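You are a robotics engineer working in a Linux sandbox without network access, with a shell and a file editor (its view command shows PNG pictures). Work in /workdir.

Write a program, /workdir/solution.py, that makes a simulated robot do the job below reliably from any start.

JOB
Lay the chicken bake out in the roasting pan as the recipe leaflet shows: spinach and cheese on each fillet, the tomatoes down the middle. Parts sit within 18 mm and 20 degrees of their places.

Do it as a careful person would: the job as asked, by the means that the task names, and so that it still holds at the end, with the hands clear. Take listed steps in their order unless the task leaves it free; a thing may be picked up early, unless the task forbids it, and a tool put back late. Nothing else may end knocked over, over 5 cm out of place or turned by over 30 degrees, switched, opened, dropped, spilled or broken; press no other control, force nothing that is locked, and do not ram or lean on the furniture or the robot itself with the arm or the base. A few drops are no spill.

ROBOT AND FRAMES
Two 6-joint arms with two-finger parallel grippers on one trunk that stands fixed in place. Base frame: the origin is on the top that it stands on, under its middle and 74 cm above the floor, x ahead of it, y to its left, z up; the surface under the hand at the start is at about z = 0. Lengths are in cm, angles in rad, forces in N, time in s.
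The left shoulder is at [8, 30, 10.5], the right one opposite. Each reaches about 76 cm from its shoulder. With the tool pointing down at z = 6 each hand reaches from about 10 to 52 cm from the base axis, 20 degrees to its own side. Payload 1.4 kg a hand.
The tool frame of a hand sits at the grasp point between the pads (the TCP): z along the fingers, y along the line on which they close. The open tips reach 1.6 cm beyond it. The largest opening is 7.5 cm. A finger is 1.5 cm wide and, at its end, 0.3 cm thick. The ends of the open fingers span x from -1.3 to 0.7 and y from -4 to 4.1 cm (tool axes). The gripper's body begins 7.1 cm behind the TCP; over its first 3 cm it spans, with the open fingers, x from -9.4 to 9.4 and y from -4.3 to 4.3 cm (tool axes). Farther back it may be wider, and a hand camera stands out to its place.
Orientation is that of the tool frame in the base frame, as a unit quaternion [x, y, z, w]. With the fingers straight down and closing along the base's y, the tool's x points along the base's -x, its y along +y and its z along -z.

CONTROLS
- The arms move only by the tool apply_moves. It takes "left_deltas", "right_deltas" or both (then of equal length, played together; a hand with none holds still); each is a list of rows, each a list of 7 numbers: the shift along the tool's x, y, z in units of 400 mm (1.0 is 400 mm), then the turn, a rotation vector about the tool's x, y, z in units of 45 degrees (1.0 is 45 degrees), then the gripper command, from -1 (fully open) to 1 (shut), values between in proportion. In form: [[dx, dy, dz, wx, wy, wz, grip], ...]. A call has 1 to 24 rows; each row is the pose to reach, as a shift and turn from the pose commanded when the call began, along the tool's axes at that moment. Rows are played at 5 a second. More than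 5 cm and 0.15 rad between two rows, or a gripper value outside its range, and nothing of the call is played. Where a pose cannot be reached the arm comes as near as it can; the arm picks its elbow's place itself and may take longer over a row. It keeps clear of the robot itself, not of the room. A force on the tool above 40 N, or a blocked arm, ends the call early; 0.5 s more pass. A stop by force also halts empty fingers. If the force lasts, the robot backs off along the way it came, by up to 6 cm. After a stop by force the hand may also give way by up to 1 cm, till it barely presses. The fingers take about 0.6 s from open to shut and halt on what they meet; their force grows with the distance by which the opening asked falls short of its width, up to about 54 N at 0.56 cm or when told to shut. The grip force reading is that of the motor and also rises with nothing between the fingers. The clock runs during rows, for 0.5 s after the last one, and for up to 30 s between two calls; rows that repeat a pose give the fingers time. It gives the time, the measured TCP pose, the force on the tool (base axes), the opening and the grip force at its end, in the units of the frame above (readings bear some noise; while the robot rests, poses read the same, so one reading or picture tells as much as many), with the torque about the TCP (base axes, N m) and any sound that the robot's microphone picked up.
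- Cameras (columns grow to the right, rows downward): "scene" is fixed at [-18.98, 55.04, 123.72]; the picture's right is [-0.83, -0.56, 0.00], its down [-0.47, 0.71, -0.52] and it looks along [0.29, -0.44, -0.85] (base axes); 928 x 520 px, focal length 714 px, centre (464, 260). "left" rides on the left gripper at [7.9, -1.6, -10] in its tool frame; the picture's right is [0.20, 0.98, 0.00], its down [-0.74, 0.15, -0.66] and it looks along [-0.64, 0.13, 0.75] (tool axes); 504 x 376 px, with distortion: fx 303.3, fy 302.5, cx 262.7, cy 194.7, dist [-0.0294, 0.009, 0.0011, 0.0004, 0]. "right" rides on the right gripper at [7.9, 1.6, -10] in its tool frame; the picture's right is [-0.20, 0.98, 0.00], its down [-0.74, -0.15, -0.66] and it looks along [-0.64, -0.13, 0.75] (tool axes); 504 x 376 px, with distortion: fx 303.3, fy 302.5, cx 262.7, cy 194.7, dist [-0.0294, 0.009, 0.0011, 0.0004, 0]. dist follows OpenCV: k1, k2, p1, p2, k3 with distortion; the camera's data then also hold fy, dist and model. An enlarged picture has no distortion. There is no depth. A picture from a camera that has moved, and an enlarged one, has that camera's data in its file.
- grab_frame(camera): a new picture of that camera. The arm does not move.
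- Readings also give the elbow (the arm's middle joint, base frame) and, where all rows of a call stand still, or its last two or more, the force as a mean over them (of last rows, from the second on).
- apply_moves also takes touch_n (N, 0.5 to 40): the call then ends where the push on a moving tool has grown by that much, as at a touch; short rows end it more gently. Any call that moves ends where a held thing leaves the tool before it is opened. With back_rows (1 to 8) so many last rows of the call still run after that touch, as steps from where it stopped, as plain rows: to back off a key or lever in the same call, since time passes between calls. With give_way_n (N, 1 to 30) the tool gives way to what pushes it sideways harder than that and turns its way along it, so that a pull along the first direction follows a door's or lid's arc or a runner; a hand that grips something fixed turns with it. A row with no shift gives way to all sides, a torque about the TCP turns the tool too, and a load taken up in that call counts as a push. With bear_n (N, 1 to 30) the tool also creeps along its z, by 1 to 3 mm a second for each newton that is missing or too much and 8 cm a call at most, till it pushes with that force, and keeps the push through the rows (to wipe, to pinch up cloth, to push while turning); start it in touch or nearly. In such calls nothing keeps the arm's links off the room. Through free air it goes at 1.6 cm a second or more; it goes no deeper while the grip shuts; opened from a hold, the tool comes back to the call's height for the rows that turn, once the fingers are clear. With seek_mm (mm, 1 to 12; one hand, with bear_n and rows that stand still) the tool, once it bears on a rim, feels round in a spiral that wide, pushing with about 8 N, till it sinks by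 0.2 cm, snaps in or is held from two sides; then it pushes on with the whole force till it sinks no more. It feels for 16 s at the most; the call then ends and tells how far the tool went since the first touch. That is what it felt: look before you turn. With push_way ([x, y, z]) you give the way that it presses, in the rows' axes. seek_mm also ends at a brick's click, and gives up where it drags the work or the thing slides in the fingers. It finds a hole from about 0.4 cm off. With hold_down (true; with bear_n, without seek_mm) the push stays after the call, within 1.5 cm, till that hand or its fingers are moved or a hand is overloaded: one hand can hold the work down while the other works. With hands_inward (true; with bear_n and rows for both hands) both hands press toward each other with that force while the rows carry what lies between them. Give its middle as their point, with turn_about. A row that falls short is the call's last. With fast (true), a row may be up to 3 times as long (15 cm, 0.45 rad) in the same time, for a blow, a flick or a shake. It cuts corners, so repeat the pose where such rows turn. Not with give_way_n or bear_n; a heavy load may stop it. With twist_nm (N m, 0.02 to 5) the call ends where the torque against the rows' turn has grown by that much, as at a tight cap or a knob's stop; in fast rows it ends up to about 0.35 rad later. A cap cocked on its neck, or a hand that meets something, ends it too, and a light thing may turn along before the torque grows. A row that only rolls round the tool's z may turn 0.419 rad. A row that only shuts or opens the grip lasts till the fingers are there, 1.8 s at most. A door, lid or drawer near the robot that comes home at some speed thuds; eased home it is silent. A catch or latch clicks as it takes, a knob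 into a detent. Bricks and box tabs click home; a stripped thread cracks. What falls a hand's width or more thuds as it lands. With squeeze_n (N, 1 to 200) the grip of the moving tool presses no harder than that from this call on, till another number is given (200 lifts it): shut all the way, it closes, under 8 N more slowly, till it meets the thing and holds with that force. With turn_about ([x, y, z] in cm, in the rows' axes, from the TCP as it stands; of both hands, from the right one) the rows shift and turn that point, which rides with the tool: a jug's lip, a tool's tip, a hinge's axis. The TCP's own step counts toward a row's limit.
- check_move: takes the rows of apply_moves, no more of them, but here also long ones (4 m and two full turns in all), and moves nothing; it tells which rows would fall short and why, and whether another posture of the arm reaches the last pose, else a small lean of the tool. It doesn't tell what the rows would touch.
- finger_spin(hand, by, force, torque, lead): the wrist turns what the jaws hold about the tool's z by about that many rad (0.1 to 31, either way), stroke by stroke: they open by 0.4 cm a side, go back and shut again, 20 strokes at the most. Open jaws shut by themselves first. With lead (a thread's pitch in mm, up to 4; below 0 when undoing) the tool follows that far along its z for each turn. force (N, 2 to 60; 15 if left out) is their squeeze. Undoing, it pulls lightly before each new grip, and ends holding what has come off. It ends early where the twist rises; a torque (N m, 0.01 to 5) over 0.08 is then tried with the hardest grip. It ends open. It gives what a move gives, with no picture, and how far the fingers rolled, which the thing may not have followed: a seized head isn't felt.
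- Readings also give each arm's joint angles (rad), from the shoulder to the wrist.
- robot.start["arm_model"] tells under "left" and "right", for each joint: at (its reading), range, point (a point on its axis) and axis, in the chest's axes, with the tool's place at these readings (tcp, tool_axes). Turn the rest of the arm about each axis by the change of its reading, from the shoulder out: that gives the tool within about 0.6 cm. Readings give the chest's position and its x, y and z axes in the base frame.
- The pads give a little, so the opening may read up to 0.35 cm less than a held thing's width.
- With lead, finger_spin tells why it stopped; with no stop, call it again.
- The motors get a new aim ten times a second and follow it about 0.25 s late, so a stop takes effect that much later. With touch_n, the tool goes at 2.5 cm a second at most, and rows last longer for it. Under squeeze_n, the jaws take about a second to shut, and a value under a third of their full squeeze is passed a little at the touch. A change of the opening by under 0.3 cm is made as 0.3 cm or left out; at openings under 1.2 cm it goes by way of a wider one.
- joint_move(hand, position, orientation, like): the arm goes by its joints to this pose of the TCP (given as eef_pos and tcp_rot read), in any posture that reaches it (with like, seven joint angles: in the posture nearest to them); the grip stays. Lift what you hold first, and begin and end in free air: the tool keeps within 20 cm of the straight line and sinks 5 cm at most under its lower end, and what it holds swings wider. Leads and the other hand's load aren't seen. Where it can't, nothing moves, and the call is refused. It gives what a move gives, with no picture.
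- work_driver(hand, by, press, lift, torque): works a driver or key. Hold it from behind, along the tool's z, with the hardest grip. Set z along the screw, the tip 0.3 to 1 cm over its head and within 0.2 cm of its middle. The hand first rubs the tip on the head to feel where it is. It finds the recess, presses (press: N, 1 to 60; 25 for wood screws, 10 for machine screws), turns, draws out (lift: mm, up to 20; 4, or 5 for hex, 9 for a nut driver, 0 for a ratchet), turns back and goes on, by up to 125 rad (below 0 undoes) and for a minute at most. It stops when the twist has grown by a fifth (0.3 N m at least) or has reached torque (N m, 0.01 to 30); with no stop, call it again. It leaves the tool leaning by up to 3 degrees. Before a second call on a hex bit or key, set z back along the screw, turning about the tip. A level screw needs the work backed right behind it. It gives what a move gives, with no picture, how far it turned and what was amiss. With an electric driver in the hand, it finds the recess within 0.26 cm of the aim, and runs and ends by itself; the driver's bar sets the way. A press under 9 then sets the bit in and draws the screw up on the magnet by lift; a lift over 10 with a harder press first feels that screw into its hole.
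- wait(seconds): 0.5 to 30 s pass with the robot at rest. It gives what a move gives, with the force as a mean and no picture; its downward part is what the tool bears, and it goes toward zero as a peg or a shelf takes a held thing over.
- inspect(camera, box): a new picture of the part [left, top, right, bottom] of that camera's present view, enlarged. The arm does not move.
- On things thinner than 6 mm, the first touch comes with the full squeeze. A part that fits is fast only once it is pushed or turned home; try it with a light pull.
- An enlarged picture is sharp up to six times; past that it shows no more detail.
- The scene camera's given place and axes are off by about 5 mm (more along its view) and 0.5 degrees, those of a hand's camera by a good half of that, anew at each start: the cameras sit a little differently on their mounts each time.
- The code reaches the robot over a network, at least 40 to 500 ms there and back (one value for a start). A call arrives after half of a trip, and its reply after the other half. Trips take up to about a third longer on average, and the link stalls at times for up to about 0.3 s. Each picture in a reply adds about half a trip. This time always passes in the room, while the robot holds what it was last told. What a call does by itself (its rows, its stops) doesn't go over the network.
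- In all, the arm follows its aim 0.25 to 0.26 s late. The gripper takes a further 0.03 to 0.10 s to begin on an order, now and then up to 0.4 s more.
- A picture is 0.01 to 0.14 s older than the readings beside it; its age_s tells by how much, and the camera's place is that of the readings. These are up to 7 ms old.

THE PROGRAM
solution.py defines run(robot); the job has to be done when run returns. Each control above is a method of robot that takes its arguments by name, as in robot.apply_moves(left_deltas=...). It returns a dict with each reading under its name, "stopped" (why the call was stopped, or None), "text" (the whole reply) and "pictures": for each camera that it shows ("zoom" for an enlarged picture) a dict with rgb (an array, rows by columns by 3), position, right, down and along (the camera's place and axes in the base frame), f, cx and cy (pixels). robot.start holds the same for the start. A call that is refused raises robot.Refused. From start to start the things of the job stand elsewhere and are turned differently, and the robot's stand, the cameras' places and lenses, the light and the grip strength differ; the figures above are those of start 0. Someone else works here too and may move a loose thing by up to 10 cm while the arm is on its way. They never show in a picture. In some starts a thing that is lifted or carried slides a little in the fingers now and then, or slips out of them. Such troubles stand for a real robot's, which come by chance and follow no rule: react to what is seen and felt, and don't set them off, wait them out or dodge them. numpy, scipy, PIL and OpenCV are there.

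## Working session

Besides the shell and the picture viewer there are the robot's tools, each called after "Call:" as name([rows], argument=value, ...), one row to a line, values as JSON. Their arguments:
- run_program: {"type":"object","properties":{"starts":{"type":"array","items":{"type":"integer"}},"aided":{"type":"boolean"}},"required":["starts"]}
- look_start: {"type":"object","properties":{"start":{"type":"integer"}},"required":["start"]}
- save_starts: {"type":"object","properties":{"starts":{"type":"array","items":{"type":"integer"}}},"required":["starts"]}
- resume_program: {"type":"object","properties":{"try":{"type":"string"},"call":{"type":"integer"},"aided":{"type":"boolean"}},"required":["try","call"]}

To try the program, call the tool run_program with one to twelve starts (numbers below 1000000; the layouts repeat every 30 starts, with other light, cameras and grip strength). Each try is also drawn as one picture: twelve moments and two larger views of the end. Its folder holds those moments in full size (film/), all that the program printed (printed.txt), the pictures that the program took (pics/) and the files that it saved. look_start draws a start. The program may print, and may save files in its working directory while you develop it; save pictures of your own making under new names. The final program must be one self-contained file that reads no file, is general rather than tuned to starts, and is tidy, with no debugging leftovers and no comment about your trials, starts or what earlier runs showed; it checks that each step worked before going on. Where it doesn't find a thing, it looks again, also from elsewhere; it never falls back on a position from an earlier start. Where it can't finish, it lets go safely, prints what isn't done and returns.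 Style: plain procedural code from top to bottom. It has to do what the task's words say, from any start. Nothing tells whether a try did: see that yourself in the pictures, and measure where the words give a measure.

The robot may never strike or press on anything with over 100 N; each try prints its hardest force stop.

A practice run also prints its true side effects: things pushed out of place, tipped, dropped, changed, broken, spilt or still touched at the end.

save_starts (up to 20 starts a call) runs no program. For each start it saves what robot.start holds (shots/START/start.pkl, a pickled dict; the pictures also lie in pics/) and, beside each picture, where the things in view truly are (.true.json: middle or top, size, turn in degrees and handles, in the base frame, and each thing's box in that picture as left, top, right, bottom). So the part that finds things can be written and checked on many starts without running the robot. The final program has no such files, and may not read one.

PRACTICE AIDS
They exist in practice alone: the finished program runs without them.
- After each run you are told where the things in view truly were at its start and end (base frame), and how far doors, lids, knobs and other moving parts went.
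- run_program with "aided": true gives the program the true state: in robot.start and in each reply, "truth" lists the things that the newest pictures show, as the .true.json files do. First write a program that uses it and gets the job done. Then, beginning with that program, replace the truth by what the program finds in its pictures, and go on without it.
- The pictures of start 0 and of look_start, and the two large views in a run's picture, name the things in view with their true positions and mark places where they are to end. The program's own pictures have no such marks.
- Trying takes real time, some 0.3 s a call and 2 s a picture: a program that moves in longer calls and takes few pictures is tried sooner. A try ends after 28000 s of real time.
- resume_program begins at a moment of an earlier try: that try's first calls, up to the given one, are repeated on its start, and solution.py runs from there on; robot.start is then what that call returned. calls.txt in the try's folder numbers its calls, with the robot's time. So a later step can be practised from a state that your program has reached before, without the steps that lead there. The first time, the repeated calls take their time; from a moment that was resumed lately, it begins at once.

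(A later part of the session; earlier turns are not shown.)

```bash
cd /workdir && cat src/e_job.py; cat dev/debug.py
```

```text
# ---------------------------------------------------------------- moving and looking

SQUEEZE = 4.0  # N; soft food keeps a dent from about 7

# Sweeps of the right arm, mirrored for the left: first joint in degrees, then the other five.
SWEEPS = [((-10, 15, 40, 65), (0.25, 1.5, 1.36, 0.0, 0.0)),
          ((70, 46, 22, -2, -26, -50), (-0.35, 1.55, 1.4, 0.25, -1.8)),
          ((-60, -35, -10, 15, 40, 65), (-0.35, 1.75, 1.4, -0.2, 1.35))]
PARKED = {hand: np.array([-SIDE[hand] * 1.0, -0.1, 1.7, 1.3, 0.0, 0.0]) for hand in HANDS}


def send(robot, world, hand, postures):
    """One call with a row for each posture. False if it was stopped."""
    origin, axes = forward(hand, world['aim'][hand])
    place, rot = forward(hand, np.array(postures))
    grip = 1.0 if world['held'][hand] else 1 - 2 * world['gap'][hand] / WIDE_OPEN
    rows = np.c_[(place - origin) @ axes / 40, Rotation.from_matrix(axes.T @ rot).as_rotvec() / (np.pi / 4),
                 np.full(len(place), grip)]
    world['reply'] = robot.apply_moves(**{hand + '_deltas': rows.tolist()}, squeeze_n=SQUEEZE)
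    if world['reply']['stopped']:
        world['aim'][hand], world['adrift'][hand] = read_joints(hand, world['reply']), True
        return False
    world['aim'][hand] = postures[-1]
    return True


def play(robot, world, hand, postures, step=4.0):
    """Move the arm through the postures, easing in and out. False if it was stopped on the way."""
    path = joint_path([world['aim'][hand], *postures])
    place, rot = forward(hand, path)
    shift = np.linalg.norm(np.diff(place, axis=0), axis=1)
    angle = Rotation.from_matrix(np.swapaxes(rot[:-1], 1, 2) @ rot[1:]).magnitude()
    rows = np.r_[0, np.cumsum(np.maximum(shift / step, angle / 0.13))]
    calls = int(rows[-1] / 14) + 1
    time = np.linspace(0, 1, int(1.5 * rows[-1] / calls) + 4)[1:]
    for k in range(calls):
        marks = (k + time ** 2 * (3 - 2 * time)) * rows[-1] / calls
        if not send(robot, world, hand, np.stack([np.interp(marks, rows, joint) for joint in path.T], 1)):
            return False
    return True


def settle(robot, world, hand):
    """Wait until the soft joints have stopped swinging."""
    for _ in range(6):
        before = read_joints(hand, world['reply'])
        world['reply'] = robot.wait(seconds=0.5)
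        if abs(read_joints(hand, world['reply']) - before).max() < 0.0035:
            return


def regain_aim(robot, world, hand):
    """After a stop, command the present posture outright, so that rows again start from a known pose."""
    q = np.clip(world['aim'][hand], JOINT_LOW + JOINT_MARGIN, JOINT_HIGH - JOINT_MARGIN)
    place, rot = forward(hand, q)
    try:
        world['reply'] = robot.joint_move(hand=hand, position=place.tolist(),
                                          orientation=Rotation.from_matrix(rot).as_quat().tolist(),
                                          like=list(world['reply'][hand + '_joint angles']))
    except robot.Refused:
        return
    world['aim'][hand], world['adrift'][hand] = q, False


def move_freely(robot, world, hand, goal):
    if world['adrift'][hand]:
        rise(robot, world, hand)
        regain_aim(robot, world, hand)
    return play(robot, world, hand, route(world, hand, goal))


def travel(robot, world, hand, goal):
    """Bring the arm through free air to a posture, with the other arm out of its way."""
    other = HANDS[1 - HANDS.index(hand)]
    if abs(world['aim'][other] - PARKED[other]).max() > 0.1:
        move_freely(robot, world, other, PARKED[other])
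    return move_freely(robot, world, hand, goal)


def take_view(robot, world, hand):
    settle(robot, world, hand)
    if world['held'][hand] and not is_holding(world, hand):
        world['held'][hand] = None
        set_gap(robot, world, hand, WIDE_OPEN)
    return make_view(world, hand, robot.grab_frame(camera=hand)['pictures'][hand])


def survey(robot, world):
    """Sweep both cameras over the table, each time from other angles, and find everything on it."""
    first, views = world['surveys'] == 0, []
    offset = (0, -10, 6, -5)[world['surveys'] % 4]
    for hand in HANDS:
        if first:
            play(robot, world, hand, [drawn_in(world['aim'][hand])])
        else:
            travel(robot, world, hand, drawn_in(world['aim'][hand]))
        world['gap'][hand] = WIDE_OPEN
        for angles, rest in SWEEPS:
            for angle in angles:
                q = np.r_[np.radians(angle + offset), rest] * [SIDE[hand], 1, 1, 1, SIDE[hand], SIDE[hand]]
                play(robot, world, hand, [q], 4.5)
                views.append(take_view(robot, world, hand))
        play(robot, world, hand, [PARKED[hand]], 4.5)
        if first:
            calibrate_mount(world, hand, [view for view in views if view['hand'] == hand])
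    observe_table(world, views)
    world.update(stale=False, surveys=world['surveys'] + 1, idle=world['idle'] + 1,
                 counted=count_pieces(world, *PIECES), sway=dict.fromkeys(HANDS, np.zeros(6)))


def look(robot, world, hand):
    """Take a picture where the hand is. A survey is due if a vessel has moved or a piece is lost."""
    in_place = observe_near(world, take_view(robot, world, hand))
    if count_pieces(world, *PIECES) < world['counted'] or not in_place:
        world['stale'] = world['idle'] < 3


def carry_level(world):
    """The height at which the fingertips pass over everything in the pan and on the trays."""
    return max([HEIGHT['pan'], *(pose_of(world, t)[2] + HEIGHT[t['name']] for t in world['things'])]) + 2.5


def look_at(robot, world, hand, grasp, farther=0.0):
    """Look at a grasp from back along its fingers. False if the arm did not get there."""
    place, rot = grasp
    tips = place + TIP * rot[:, 2]
    back = max(6.0, (carry_level(world) - tips[2]) / -rot[2, 2]) + farther
    for extra in np.arange(0, 10, 0.5):
        q = posture(world, hand, place - (back + extra) * rot[:, 2], rot, tips)
        at, axes = true_tool(world, hand, q)
        if (at + TIP * axes[:, 2])[2] > carry_level(world) - 0.2:
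            break
    arrived = travel(robot, world, hand, q)
    look(robot, world, hand)
    return arrived


def plumb_line(world, hand, grasp, lowest):
    """Postures from the carrying level straight down to a little over a grasp."""
    place, rot = grasp
    top = max(carry_level(world) + TIP - place[2], 2.5)
    return [posture(world, hand, place + [0, 0, z], rot) for z in np.linspace(top, lowest, 5)]


def hover(robot, world, hand, grasp, height):
    """Come straight down to a height over a grasp, and look from there. False if that was stopped."""
    line = plumb_line(world, hand, grasp, height)
    arrived = travel(robot, world, hand, line[0]) and play(robot, world, hand, line[1:], 1.5)
    look(robot, world, hand)
    return arrived


def lower(robot, world, hand, grasp):
    """Go on down to the grasp, making up for what the soft joints fall short by. True if it got there."""
    place, rot = grasp
    path = [posture(world, hand, np.r_[place[:2], z], rot) for z in (tool_now(world, hand)[0][2], place[2])]
    target = forward(hand, path[-1])[0]
    for step in range(4):
        q = read_joints(hand, world['reply'])
        miss = forward(hand, q)[0] - target
        aims = np.clip(np.array(path) + world['aim'][hand] - q, JOINT_LOW, JOINT_HIGH)
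        close = np.linalg.norm(miss[:2]) < 0.22 and -0.15 < miss[2] < 0.2
        pressing = step > 0 and forward(hand, aims[-1])[0][2] < target[2] - 0.6
        if close or pressing or step == 3:
            break
        if not play(robot, world, hand, aims, 0.6):
            return False
        settle(robot, world, hand)
        path = path[-1:]
    return np.linalg.norm(miss[:2]) < 0.6 and miss[2] < 0.7


def followed(grasp, before, after):
    """The grasp moved along with a small change in its piece's pose; None if the change is large."""
    shift, yaw = after[:3] - before[:3], wrap(after[3] - before[3])
    return (grasp[0] + shift, turn(2, yaw) @ grasp[1]) if np.linalg.norm(shift) < 1 and abs(yaw) < 0.15 else None


def tool_now(world, hand):
    return true_tool(world, hand, read_joints(hand, world['reply']) + world['sway'][hand])


def rise(robot, world, hand):
    """Lift the tool straight up to the carrying level."""
    place, rot = true_tool(world, hand, world['aim'][hand] + world['sway'][hand])
    return play(robot, world, hand, plumb_line(world, hand, (place, rot), 0.7)[::-1], 1.5)


# ---------------------------------------------------------------- the places in the pan

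def nominal_pose(world, spot):
    pan = pose_of(world, things_named(world, 'pan')[0])
    return np.r_[to_table(pan, np.array(spot, float)), FLOOR, pan[3]]


def goal_pose(world, name, spot):
    """Where to set a piece down for a place of the recipe; None while what it lies on is missing."""
    if not things_named(world, 'pan'):
        return None
    pose = nominal_pose(world, spot)
    if name in UNDER:
        base = piece_at(world, UNDER[name], spot)
        if base is None:
            return None
        under = pose_of(world, base)
        pose[:3] = *(0.6 * under[:2] + 0.4 * pose[:2]), under[2] + HEIGHT[base['name']]
    return pose


def piece_at(world, name, spot):
    """The piece that sits well at a place of the recipe, or None. A new one has to sit more exactly."""
    goal = goal_pose(world, name, spot)
    strict = (name, spot) not in world['passed'] and world['attempts'][name, spot] < 3
    distance, angle = (0.8, np.radians(10)) if strict else (1.45, np.radians(16))
    for piece in things_named(world, name) if goal is not None else []:
        pose = pose_of(world, piece)
        if (np.linalg.norm(pose[:2] - nominal_pose(world, spot)[:2]) < distance and abs(pose[2] - goal[2]) < 0.9
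                and (name != 'fillet' or abs(wrap(pose[3] - goal[3])) < angle)):
            return piece
    return None


def open_places(world):
    """The places still empty in the first step of the recipe that has any."""
    world['passed'] = {place for place in PLACES if piece_at(world, *place)}
    steps = [[place for place in step if place not in world['passed']] for step in RECIPE]
    return next((step for step in steps if step), [])


def next_leg(world, places):
    """A leg toward one of the open places, or else one that clears the way; None if there is neither."""
    placed = [piece_at(world, *place) for place in PLACES]
    loose = [piece for piece in things_named(world, *PIECES) if piece not in placed]
    goals = [(place, goal_pose(world, *place)) for place in places]
    goals = [(place, goal, occupants(world, place[0], goal)) for place, goal in goals if goal is not None]
    in_the_way = []
    for place, goal, there in sorted(goals, key=lambda g: -len(g[2])):
        pieces = [piece for piece in loose if piece['name'] == place[0]]
        ready = [piece for piece in pieces if not load_on(world, piece) and there in ([], [piece])]
        leg = plan_move(world, ready, goal, place) if ready else None
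        if leg:
            return leg
        in_the_way += there
        for pose in [goal] + [pose_of(world, piece) for piece in pieces] if pieces else []:
            in_the_way += [other for other in loose
                           if other['name'] != place[0] and covers(world, other, pose, -6)]
    for piece in in_the_way:
        while piece['name'] in PIECES and load_on(world, piece):
            piece = load_on(world, piece)[0]
        if piece in loose:
            room = free_room(world, [piece])
            take = hold_options(world, room, piece['name'], pose_of(world, piece))[0]
            pose, ways = plan_putting_by(world, piece['name'], take, room)
            if pose is not None:
                return make_leg(piece, pose, ways)
    return None


# ---------------------------------------------------------------- picking and placing

def is_holding(world, hand):
    held = world['held'][hand]
    return bool(held) and abs(world['reply'][hand + '_finger_gap'] - WIDTH[held['name']] + 0.15) < 0.8


def set_gap(robot, world, hand, gap):
    world['gap'][hand] = min(gap, WIDE_OPEN)
    send(robot, world, hand, [world['aim'][hand]] * 4)


def pick(robot, world, leg):
    """Look at the leg's piece, take it and lift it. True if the hand then holds it."""
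    hand, piece = leg['hand'], leg['piece']
    name, pose = piece['name'], pose_of(world, piece)
    world['gap'][hand] = WIDE_OPEN
    grasp = planned_grasp(world, free_room(world, [piece]), leg, pose)
    for farther in (0, 4):
        if not look_at(robot, world, hand, grasp, farther) or world['stale'] or piece not in world['things']:
            return False
        if piece['seen']:
            break
    turned, pose = abs(wrap(pose_of(world, piece)[3] - pose[3])) > 1, pose_of(world, piece)
    room = free_room(world, [piece])
    grasp = planned_grasp(world, room, leg, pose)
    if grasp is None or turned or load_on(world, piece):
        return False
    world['gap'][hand] = widest_gap(room, name, grasp)
    arrived = hover(robot, world, hand, grasp, HEIGHT[name] + 0.7)
    exact, pose = followed(grasp, pose, pose_of(world, piece)), pose_of(world, piece)
    if not arrived or not exact or piece not in world['things']:
        rise(robot, world, hand)
        return False
    world['idle'] = 0
    if lower(robot, world, hand, exact):
        place, rot = tool_now(world, hand)
        world['held'][hand] = {'name': name, 'points': (to_table(pose, BODY[name]) - place) @ rot}
        send(robot, world, hand, [world['aim'][hand]] * 8)
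    holding = is_holding(world, hand)
    if not holding:
        world['held'][hand] = None
        set_gap(robot, world, hand, world['gap'][hand])
    rise(robot, world, hand)
    world['things'].remove(piece)
    leg['from'] = pose, exact
    if not holding:
        look_at(robot, world, hand, grasp, 4)
    return holding


def landing(world, leg):
    """Pose and grasp at which to set the held piece down: the leg's end, or else where there is room."""
    name, room = leg['piece']['name'], free_room(world)
    pose = goal_pose(world, *leg['place']) if leg['place'] else leg['to']
    if pose is None or occupants(world, name, pose) or not planned_grasp(world, room, leg, pose):
        take = np.full((len(HANDS), len(GRIPS), 1 + (name == 'fillet')), np.inf)
        take[leg['way']] = 0
        pose = plan_putting_by(world, name, take, room)[0]
    return leg['from'] if pose is None else (pose, planned_grasp(world, room, leg, pose))


def put_down(robot, world, leg):
    """Carry the held piece to the leg's end, set it down and look at it there."""
    hand, piece = leg['hand'], leg['piece']
    world['attempts'][leg['place']] += 1
    for tries_left in reversed(range(5)):
        if world['stale']:
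            survey(robot, world)
        before, grasp = landing(world, leg)
        if is_holding(world, hand):
            look_at(robot, world, hand, grasp)
        pose, grasp = landing(world, leg)
        if tries_left and (world['stale'] or np.linalg.norm(pose[:2] - before[:2]) > 3):
            continue
        if is_holding(world, hand):
            hover(robot, world, hand, grasp, 1.4)
        if not is_holding(world, hand):
            rise(robot, world, hand)
            look(robot, world, hand)
            return
        after = landing(world, leg)[0]
        exact = None if world['stale'] else followed(grasp, pose, after)
        if exact:
            pose, grasp = after, exact
        if (exact or not tries_left) and lower(robot, world, hand, (grasp[0] + [0, 0, 0.15], grasp[1])):
            break
        if tries_left:
            rise(robot, world, hand)
    world['held'][hand], world['idle'] = None, 0
    set_gap(robot, world, hand, widest_gap(free_room(world), piece['name'], grasp))
    world['things'].append(piece)
    reset_thing(world, piece, pose)
    rise(robot, world, hand)
    world['gap'][hand] = WIDE_OPEN
    for farther in (0, 4):
        look_at(robot, world, hand, grasp, farther)
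        if piece['seen'] or piece not in world['things']:
            break


# ---------------------------------------------------------------- the job

def lay_out(robot, world):
    """Fill the recipe's places step by step, until a survey of the table finds them all right."""
    for _ in range(70):
        if world['stale']:
            survey(robot, world)
        places = open_places(world)
        leg = next_leg(world, places)
        if leg:
            if pick(robot, world, leg):
                put_down(robot, world, leg)
        elif world['idle'] >= (4 if places else 1):
            return
        else:
            world['stale'] = True


def run(robot):
    world = new_world(robot.start)
    lay_out(robot, world)
    for hand in HANDS:
        travel(robot, world, hand, PARKED[hand])
    undone = [f'{name} at {spot}' for name, spot in PLACES if not piece_at(world, name, spot)]
    print('Not done: ' + ', '.join(undone) if undone else 'The chicken bake is laid out.')


# ======== development tracing (not part of the final program)
import pickle as _pk, time as _tm
np.set_printoptions(precision=2, suppress=True, linewidth=200)
_NM={'raw chicken fillet':'fillet','spinach portion':'spinach','mozzarella round':'mozzarella','cheddar round':'cheddar','red cherry tomato':'red tomato','yellow cherry tomato':'yellow tomato','foil-lined roasting pan':'pan','steel tray':'topping tray','white tray':'fillet tray'}
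_LOG = []; _OUT = []; _EV = Counter(); _S = {}
def _p(*a): _OUT.append(' '.join(map(str, a)))
class _Spy:
    def __init__(s, r): s.r = r; s.start = r.start; s.Refused = r.Refused; s.n = 0; s.truth = None; s.truths = []
    def __getattr__(s, k):
        def call(**kw):
            s.n += 1
            try: out = getattr(s.r, k)(**kw)
            except s.Refused as e:
                _p('  !! refused', s.n + 0, k, e); _EV['refused'] += 1; s.n -= 1; raise
            keep = dict(out)
            if 'pictures' in out: keep['pictures'] = {c: dict(p, rgb=cv2.imencode('.png', p['rgb'])[1]) for c, p in out['pictures'].items()}
            if k == 'grab_frame' and out.get('truth'): s.truth = out['truth']; s.truths.append(out['truth'])
            _LOG.append((k, kw, keep))
            odd = [l for l in out.get('text', '').split('\n') if l and not l.startswith(('left', 'right', 'chest', 'time_s', 'taken'))]
            if out.get('stopped') or odd: _p('  !! call', s.n, k, out.get('stopped'), odd); _EV['stop' if out.get('stopped') else 'note'] += 1
            return out
        return call
def _wrap(name, before=None, after=None):
    f = globals()[name]
    def g(*a, **k):
        if before: before(*a, **k)
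        r = f(*a, **k)
        if after: after(r, *a, **k)
        return r
    globals()[name] = g
def _tp(t): return np.r_[t['centre'][:2], t['foot_top_z'][0], np.radians(t['yaw'])]
def _err(rb, w, t):
    p = pose_of(w, t); c = [_tp(x) for x in rb.truth or [] if _NM.get(x['name']) == t['name']]
    if not c: return '-'
    b = min(c, key=lambda x: np.linalg.norm(x[:3] - p[:3])); d = p - b
    return '%s%s' % (d[:3].round(1), ' %.0f' % np.degrees(wrap(d[3])) if t['name'] == 'fillet' else '')
def _things(w): return '; '.join('%s %.1f %.1f %.1f%s (%d/%d)' % (t['name'][:5], *pose_of(w, t)[:3], ' %.0f' % np.degrees(wrap(pose_of(w, t)[3])) if t['name'] in VESSELS + ['fillet'] else '', t['seen'], t['missed']) for t in w['things'])
def _sv(r, rb, w):
    _S['w'] = w; _EV['survey'] += 1
    _p('SURVEY call', rb.n, 'n', w['counted'], _things(w), 'leaflet', w['leaflet'], *[np.degrees(arm_errors(w, h)[:6]).round(1) for h in HANDS])
_wrap('survey', before=lambda rb, w: rb.truths.clear(), after=_sv)
def _leg(rb, w, leg):
    _EV['leg'] += 1; _EV['relay'] += not leg['place']
    _p('LEG call', rb.n, 't', w['reply']['time_s'], leg['piece']['name'], pose_of(w, leg['piece']), '->', leg['to'], leg['hand'], 'tilt %.0f rise %.1f' % (np.degrees(GRIPS[leg['way'][1]][0]), GRIPS[leg['way'][1]][1]), leg['place'] or 'RELAY')
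def _picked(r, rb, w, leg):
    _EV['nopick'] += not r
    _p('  pick', r, 'gap', w['reply'][leg['hand'] + '_finger_gap'], 'seen', leg['piece']['seen'], 'err', _err(rb, w, leg['piece']))
_wrap('pick', before=_leg, after=_picked)
_wrap('put_down', after=lambda r, rb, w, leg: _p('  put', (pose_of(w, leg['piece']) - leg['to']), 'seen', leg['piece']['seen'], 'known', leg['piece'] in w['things'], 'err', _err(rb, w, leg['piece'])))
def _ds(r, rb, w, h, g):
    f = w['reply'][h + '_wrist_force']; _EV['nodesc'] += not r; _S['fz'] = max(_S.get('fz', 0), f[2])
    _p('  lower', r, 'calls', rb.n - w['n0'], 'miss', tool_now(w, h)[0] - g[0], 'aim dz %.2f' % (forward(h, w['aim'][h])[0] - forward(h, read_joints(h, w['reply']))[0])[2], 'force', f, 'gap %.1f' % w['gap'][h], 'q', w['aim'][h])
_wrap('lower', before=lambda rb, w, *a: w.update(n0=rb.n), after=_ds)
def _diff(r, rb, w, h):
    gone = [t for t in w['pre'] if t not in w['things']]; new = [t for t in w['things'] if t not in w['pre']]
    if gone or new or w['stale']:
        _EV['gone'] += len(gone); _EV['new'] += len(new)
        _p('  LOOK call', rb.n, 'gone', [(t['name'], pose_of(w, t), _err(rb, w, t)) for t in gone], 'new', [(t['name'], pose_of(w, t), _err(rb, w, t)) for t in new], 'stale', w['stale'], [t['name'] for t in things_named(w, *VESSELS) if t['missed']])
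_wrap('look', before=lambda rb, w, h: w.update(pre=list(w['things'])), after=_diff)
def _verdict(rb):
    T = {}
    for tr in rb.truths:
        for t in tr:
            if t['name'] in _NM: T[_NM[t['name']], tuple(np.round(t['centre'], 1))] = _tp(t)
    pans = [p for (n, _), p in T.items() if n == 'pan']
    if not pans: return 'no truth'
    pan = pans[-1]; out = []; worst = ang = 0
    for name, spot in PLACES:
        g = np.r_[to_table(pan, np.array(spot, float)), {'spinach': 2.6, 'mozzarella': 4.2, 'cheddar': 4.2}.get(name, .4)]
        c = [p for (n, _), p in T.items() if n == name]
        if not c: out.append(name + ' unseen'); continue
        b = min(c, key=lambda p: np.linalg.norm(p[:3] - g)); d = np.linalg.norm(b[:3] - g); a = abs(np.degrees(wrap(b[3] - pan[3]))) * (name == 'fillet')
        if d > 1.8 and len({tuple(np.round(p[:2] / 3)) for p in c}) < NEEDED[name]: out.append(name + ' unlisted')
        elif d > 1.8 or a > 20: out.append('%s %s off %.1f %.0f' % (name, spot, d, a))
        else: worst = max(worst, d); ang = max(ang, a)
    return '%s worst %.1f cm %.0f deg' % (out or 'OK', worst, ang)
_run = run
def run(robot):
    spy = _Spy(robot); t = _tm.process_time()
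    try: _run(spy)
    finally:
        _p('VERDICT', _verdict(spy), dict(+_EV), 'fz %.0f' % _S.get('fz', 0), 'cpu', round(_tm.process_time() - t)); print(_OUT[-1])
        open('trace.txt', 'w').write('\n'.join(_OUT) + '\n')
        _pk.dump((robot.start, _LOG), open('log.pkl', 'wb'))
```

```bash
cd /workdir && cat src/b_world.py
```

```text
# ---------------------------------------------------------------- what is known of the world

# One vector with its covariance holds each arm's errors and each thing's x, y, underside z and yaw.
OFFSETS, SHIFT, MOUNT_TURN, MOUNT_SHIFT = slice(0, 6), slice(6, 9), slice(9, 12), slice(12, 15)
EDGE_BIAS = {name: 15 + k for k, name in enumerate(BODY)}
ARM_DOUBT = np.r_[np.radians([1.5, 1.5, 1.5, 4, 2.5, 2.5]), [0.5] * 3, [0.005] * 3, [0.3] * 3,
                  [0.7] * len(BODY)]
ARM_AT = {'left': 0, 'right': len(ARM_DOUBT)}
SWAY_DOUBT = np.radians([0.12, 0.15, 0.15, 0.2, 0.2, 0.2])  # play of the joints, anew in each look
VESSEL_DOUBT = [1, 1, 0.05, 0.1]

# Maps of the table seen from above: columns along x, rows along y.
CELL, MAP_LOW, MAP_SIZE = 0.25, np.array([-4.0, -68.0]), (288, 592)
GRID = MAP_LOW + CELL * np.dstack(np.meshgrid(np.arange(MAP_SIZE[0]), np.arange(MAP_SIZE[1])))
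FIXTURES = ([(rounded_box(7.6, 20.4, 0.3) + (5.6, y), 1.0) for y in (-30, 30)]  # outline, height
            + [(circle(4.2) + (6, y), 40.0) for y in (-30, 30)] + [(circle(6) + (-1, 0), 40.0)])
LEAFLET_WIDTH, LEAFLET_LEAN = 42, np.radians(22)
WALLS = {'pan': [(1.1, 3.0), (1.5, 2.0), (1.9, 1.0), (2.3, FLOOR)],  # steps inward: inset, height
         'fillet tray': [(0.9, FLOOR)], 'topping tray': [(0.9, FLOOR)]}


def new_world(start):
    joints = {hand: read_joints(hand, start) for hand in HANDS}
    return {
        'x': np.zeros(2 * len(ARM_DOUBT)), 'cov': np.diag(np.tile(ARM_DOUBT, 2) ** 2),
        'things': [], 'leaflet': None,
        'reply': start, 'home': joints,
        'aim': dict(joints),  # the posture last commanded
        'adrift': dict.fromkeys(HANDS, False),  # whether a stop has left that posture in doubt
        'gap': dict.fromkeys(HANDS, WIDE_OPEN), 'held': dict.fromkeys(HANDS),
        'sway': dict.fromkeys(HANDS, np.zeros(6)),
        'cast': dict.fromkeys(HANDS, np.zeros(2)),  # each camera's colour cast
        'stale': True,  # whether a survey is due
        'surveys': 0, 'idle': 0,  # surveys in all, and since a piece was last touched
        'counted': 0,  # pieces found in the last survey
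        'attempts': Counter(), 'passed': set(),  # by place of the recipe
    }


def arm_errors(world, hand):
    return world['x'][ARM_AT[hand]:ARM_AT[hand] + len(ARM_DOUBT)]


def arm_shift(world, hand, errors):
    """The readings place the TCP well at the start posture, whatever the joint offsets are."""
    home = world['home'][hand]
    return errors[SHIFT] + forward(hand, home)[0] - forward(hand, home + errors[OFFSETS])[0]


def true_tool(world, hand, q, errors=None):
    """Where the tool truly is when its joints read q."""
    errors = arm_errors(world, hand) if errors is None else errors
    place, rot = forward(hand, q + errors[OFFSETS])
    return place + arm_shift(world, hand, errors), rot


def joints_for(world, hand, place, rot):
    """The joint readings at which the tool truly has this pose."""
    errors = arm_errors(world, hand)
    q = inverse(hand, place - arm_shift(world, hand, errors), rot)
    return q - errors[OFFSETS] - world['sway'][hand]


def add_thing(world, name, pose, doubt=None):
    thing = {'name': name, 'at': len(world['x']), 'seen': 0, 'missed': 0, 'vote': 0}
    world['x'] = np.r_[world['x'], pose]
    world['cov'] = block_diag(world['cov'], np.diag(np.square(doubt or fresh_doubt(name, pose[2]))))
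    world['things'].append(thing)
    return thing


def pose_of(world, thing):
    return world['x'][thing['at']:thing['at'] + 4].copy()


def reset_thing(world, thing, pose):
    """Put a thing at a pose that the next pictures are free to correct."""
    part = slice(thing['at'], thing['at'] + 4)
    world['x'][part] = pose
    world['cov'][part, :] = world['cov'][:, part] = 0
    world['cov'][part, part] = np.diag(np.square(fresh_doubt(thing['name'], pose[2])))


def fresh_doubt(name, height):
    if name in VESSELS:
        return VESSEL_DOUBT
    return [1, 1, 0.05 if height < 1 else 0.2, 0.2 if name == 'fillet' else 0.001]


def things_named(world, *names):
    return [thing for thing in world['things'] if thing['name'] in names]


def count_pieces(world, *names):
    """How many such pieces are known, on the table or in a hand."""
    return sum(thing['name'] in names for thing in [*world['things'], *world['held'].values()] if thing)


def to_table(pose, points):
    """From a thing's frame to the table's, for points of two or three coordinates."""
    n = np.shape(points)[-1]
    return points @ turn(2, pose[3])[:n, :n].T + pose[:n]


def to_thing(pose, points):
    n = np.shape(points)[-1]
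    return (points - pose[:n]) @ turn(2, pose[3])[:n, :n]


def covers(world, thing, spot, margin=0.0):
    """Whether a spot lies inside a thing's outline by more than the margin."""
    local = to_thing(pose_of(world, thing), spot[:2])
    outline = OUTLINE[thing['name']].astype(np.float32)
    return cv2.pointPolygonTest(outline, (float(local[0]), float(local[1])), True) > margin


def load_on(world, piece):
    """The pieces that lie on a piece."""
    level = pose_of(world, piece)[2] + 0.6 * HEIGHT[piece['name']]
    return [other for other in things_named(world, *PIECES)
            if pose_of(world, other)[2] > level and covers(world, piece, pose_of(world, other), -1.0)]


def cells(points):
    """Index of the map's cells under the points."""
    index = np.rint((points[..., :2] - MAP_LOW) / CELL).astype(int)
    return np.clip(index[..., 1], 0, MAP_SIZE[1] - 1), np.clip(index[..., 0], 0, MAP_SIZE[0] - 1)


def paint(image, outline, value):
    cv2.fillConvexPoly(image, np.rint((outline - MAP_LOW) / CELL * 16).astype(np.int32), float(value),
                       shift=4)


def relief(world, without=()):
    """Maps of the height of everything on the table, and of which thing is uppermost."""
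    height, owner = np.zeros((2, MAP_SIZE[1], MAP_SIZE[0]), np.float32)
    for thing in sorted(world['things'], key=lambda t: (t['name'] in PIECES, pose_of(world, t)[2])):
        if thing in without:
            continue
        name, pose = thing['name'], pose_of(world, thing)
        outline = OUTLINE[name]
        paint(height, to_table(pose, outline), pose[2] + HEIGHT[name])
        paint(owner, to_table(pose, outline), thing['at'])
        for inset, z in WALLS.get(name, []):
            paint(height, to_table(pose, outline * (1 - inset / outline.max(0))), z)
    if world['leaflet'] is not None:
        for back in np.arange(0, 5, 0.5):
            outline = to_table(world['leaflet'], rounded_box(15, LEAFLET_WIDTH + 2, 0.1) + [7.5 + back, 0])
            paint(height, outline, (back + 0.5) / np.tan(LEAFLET_LEAN))
            paint(owner, outline, 1)
    for outline, z in FIXTURES:
        paint(height, outline, z)
        paint(owner, outline, 1)
    return height, owner


# ---------------------------------------------------------------- pictures

def ramp(value, zero, one):
    return np.clip((value - zero) / (one - zero), 0, 1)


def make_view(world, hand, picture):
    """A hand camera's picture without distortion, with a map per kind of thing of its colour."""
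    f, cx, cy = picture['f'], picture['cx'], picture['cy']
    lens = np.array([[f, 0, cx], [0, picture.get('fy', f), cy], [0, 0, 1]])
    ideal = np.array([[f, 0, cx], [0, f, cy], [0, 0, 1]])
    rgb = cv2.undistort(np.ascontiguousarray(picture['rgb']), lens,
                        np.array(picture.get('dist', np.zeros(5)), float), None, ideal)
    log = np.log(cv2.GaussianBlur(rgb.astype(np.float32), (0, 0), 0.8) + 8)
    light, red, yellow = log.mean(2), log[..., 0] - log[..., 1], log[..., 1] - log[..., 2]
    grey = (red < 0.09) & (red > -0.15) & (abs(yellow) < 0.16) & (light > 4.6) & (light < 5.4)
    if grey.mean() > 0.05:
        world['cast'][hand] = np.array([np.median(red[grey]), np.median(yellow[grey])])
    red, yellow = red - float(world['cast'][hand][0]), yellow - float(world['cast'][hand][1])
    orange = np.sqrt(np.maximum(red + yellow + 0.1, 0)) * 1.5 * ramp(red, -0.08, 0.0)
    green = ramp(0.3 * yellow - red, 0.03, 0.16) * ramp(red, 0.12, 0.04) * ramp(light, 5.2, 4.8)
    ink = {'fillet': ramp(red - 0.7 * yellow, 0.0, 0.2) * ramp(red, 1.1, 0.8),
           'red tomato': ramp(red - 0.5 * yellow, 0.25, 0.7),
           'yellow tomato': orange, 'cheddar': orange,
           'spinach': cv2.morphologyEx(green, cv2.MORPH_CLOSE, np.ones((5, 5)))}
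    ink.update(dict.fromkeys(VESSELS, ramp(red + yellow, 0.35, 0.1)))
    dark = -cv2.morphologyEx(light, cv2.MORPH_OPEN, np.ones((5, 5)))
    edge = {name: [image] for name, image in ink.items()}
    edge.update(spinach=[0.6 * (ink['spinach'] + dark)],
                mozzarella=[6 * light, -3.5 * light, 10 * yellow * ramp(yellow, 0.3, 0.15)])
    view = {'hand': hand, 'q': read_joints(hand, world['reply']), 'sway': np.zeros(6), 'lens': ideal,
            'ink': ink, 'edge': edge, 'light': light, 'hue': red / np.maximum(yellow, 0.1),
            'gap': world['reply'][hand + '_finger_gap']}
    view['open'] = open_part(view, world['held'][hand])
    return view


def project(view, cam, points):
    eye, axes = cam
    ray = (points - eye) @ axes @ view['lens'].T
    return ray[..., :2] / np.maximum(ray[..., 2:], 1)


def mount(hand, errors):
    """The camera's place and axes in the tool frame."""
    return (CAMERA_PLACE[hand] + errors[MOUNT_SHIFT],
            Rotation.from_rotvec(errors[MOUNT_TURN]).as_matrix() @ CAMERA_AXES[hand])


def camera(world, view, errors=None, sway=None):
    """The camera's true place and axes over the table."""
    hand = view['hand']
    errors = arm_errors(world, hand) if errors is None else errors
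    place, rot = true_tool(world, hand, view['q'] + (view['sway'] if sway is None else sway), errors)
    eye, axes = mount(hand, errors)
    return place + rot @ eye, rot @ axes


def open_part(view, held):
    """Mask of the pixels that show neither the gripper nor what it holds."""
    mask = np.zeros(view['light'].shape, np.uint8)
    mask[3:295, 3:-3] = 1
    parts = [finger_sections(view['gap'], side)[k:k + 2].reshape(-1, 3)
             for side in (-1, 1) for k in range(len(FINGER) - 1)]
    if held:
        parts.append(held['points'])
    cam = CAMERA_PLACE[view['hand']], CAMERA_AXES[view['hand']]
    for part in parts:
        hull = cv2.convexHull(project(view, cam, part).astype(np.int32))
        cv2.fillConvexPoly(mask, hull, 0)
        cv2.polylines(mask, [hull], True, 0, 20)
    return mask.astype(np.float32)


def sample(image, pixels):
    pixels = np.atleast_2d(pixels).astype(np.float32)
    flat = pixels.reshape(-1, 1, 2)
    return cv2.remap(image, flat, None, cv2.INTER_LINEAR).reshape(pixels.shape[:-1])


def on_plane(view, cam, pixel, z):
    """The point at height z that a pixel shows."""
    eye, axes = cam
    ray = axes @ np.linalg.solve(view['lens'], [*pixel, 1])
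    return eye + ray * (z - eye[2]) / ray[2]


def from_above(view, cam, image, z):
    """An image laid onto the map as if all it shows were at height z; zero where seen too flat."""
    eye, axes = cam
    plane = np.array([[CELL, 0, MAP_LOW[0] - eye[0]], [0, CELL, MAP_LOW[1] - eye[1]],
                      [0, 0, z - eye[2]]])
    top = cv2.warpPerspective(image, view['lens'] @ axes.T @ plane, MAP_SIZE,
                              flags=cv2.INTER_LINEAR | cv2.WARP_INVERSE_MAP)
    steep = np.zeros_like(top)
    paint(steep, circle(1.5 * (eye[2] - z)) + eye[:2], 1)
    return top * steep


def band(name, yaw, inner, outer):
    """Averaging kernel over the band between two offsets from a thing's outline."""
    half = OUTLINE[name].max(0)
    size = int((np.linalg.norm(OUTLINE[name], axis=1).max() + 2) / CELL)
    kernel = np.zeros((2 * size + 1, 2 * size + 1), np.float32)
    for offset, value in ((outer, 1), (inner, 0)):
        if offset > -half.min():
            outline = to_table([0, 0, 0, yaw], OUTLINE[name] * (1 + offset / half))
            cv2.fillConvexPoly(kernel, np.rint((outline / CELL + size) * 16).astype(np.int32), value,
                               shift=4)
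    return kernel / kernel.sum()


def smooth(image, kernel):
    return cv2.filter2D(image, -1, kernel, borderType=cv2.BORDER_CONSTANT)


def white_discs(view, cam, shown):
    """Map of how well a closed round edge encloses a plain, bright, colourless spot."""
    light = from_above(view, cam, view['light'], 1.9)
    slope = cv2.Sobel(light, -1, 1, 0, scale=1 / 8) + 1j * cv2.Sobel(light, -1, 0, 1, scale=1 / 8)
    lines = slope ** 2 / (abs(slope) ** 2 + 0.012 ** 2) * cv2.erode(shown, None)
    ring = band('mozzarella', 0, -0.35, 0.2)
    steps = np.arange(len(ring)) - len(ring) // 2
    across = 2 * np.arctan2(steps[:, None], steps[None, :])
    score = (smooth(lines.real.astype(np.float32), ring * np.cos(across))
             + smooth(lines.imag.astype(np.float32), ring * np.sin(across)))
    core = band('mozzarella', 0, -9, -1.1)
    grey = smooth(from_above(view, cam, view['ink']['pan'], 1.9), core)
    plain = smooth(abs(slope).astype(np.float32), core) < 0.025
    return 1.3 * score * plain * (grey > 0.6) * (light > 4.3)


def spot_pieces(world, view):
    """Likely pieces in a picture: name, pixel and yaw of each."""
    cam = camera(world, view)
    shown = from_above(view, cam, view['open'], 1.9)
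    spots = []
    for name in PIECES:
        yaws = np.arange(12) * np.pi / 12 if name == 'fillet' else [0.0]
        if name == 'mozzarella':
            scores = np.array([white_discs(view, cam, shown)])
        else:
            ink = from_above(view, cam, view['ink'][name] * view['open'], 1.9)
            scores = np.array([smooth(ink, band(name, yaw, -9, -0.15))
                               - smooth(ink, band(name, yaw, 0.5, 1.2)) for yaw in yaws])
        best = scores.max(0)
        for row, col in np.argwhere((best > 0.55) & (best == cv2.dilate(best, np.ones((13, 13))))):
            pixel = project(view, cam, np.r_[GRID[row, col], 1.9])
            hue = np.median(sample(view['hue'], pixel + circle(6)))
            if {'yellow tomato': hue < 0.23, 'cheddar': 0.23 <= hue < 0.55}.get(name, True):
                spots.append({'name': name, 'pixel': pixel, 'yaw': yaws[scores[:, row, col].argmax()],
                              'score': best[row, col], 'view': view})
    return spots
```

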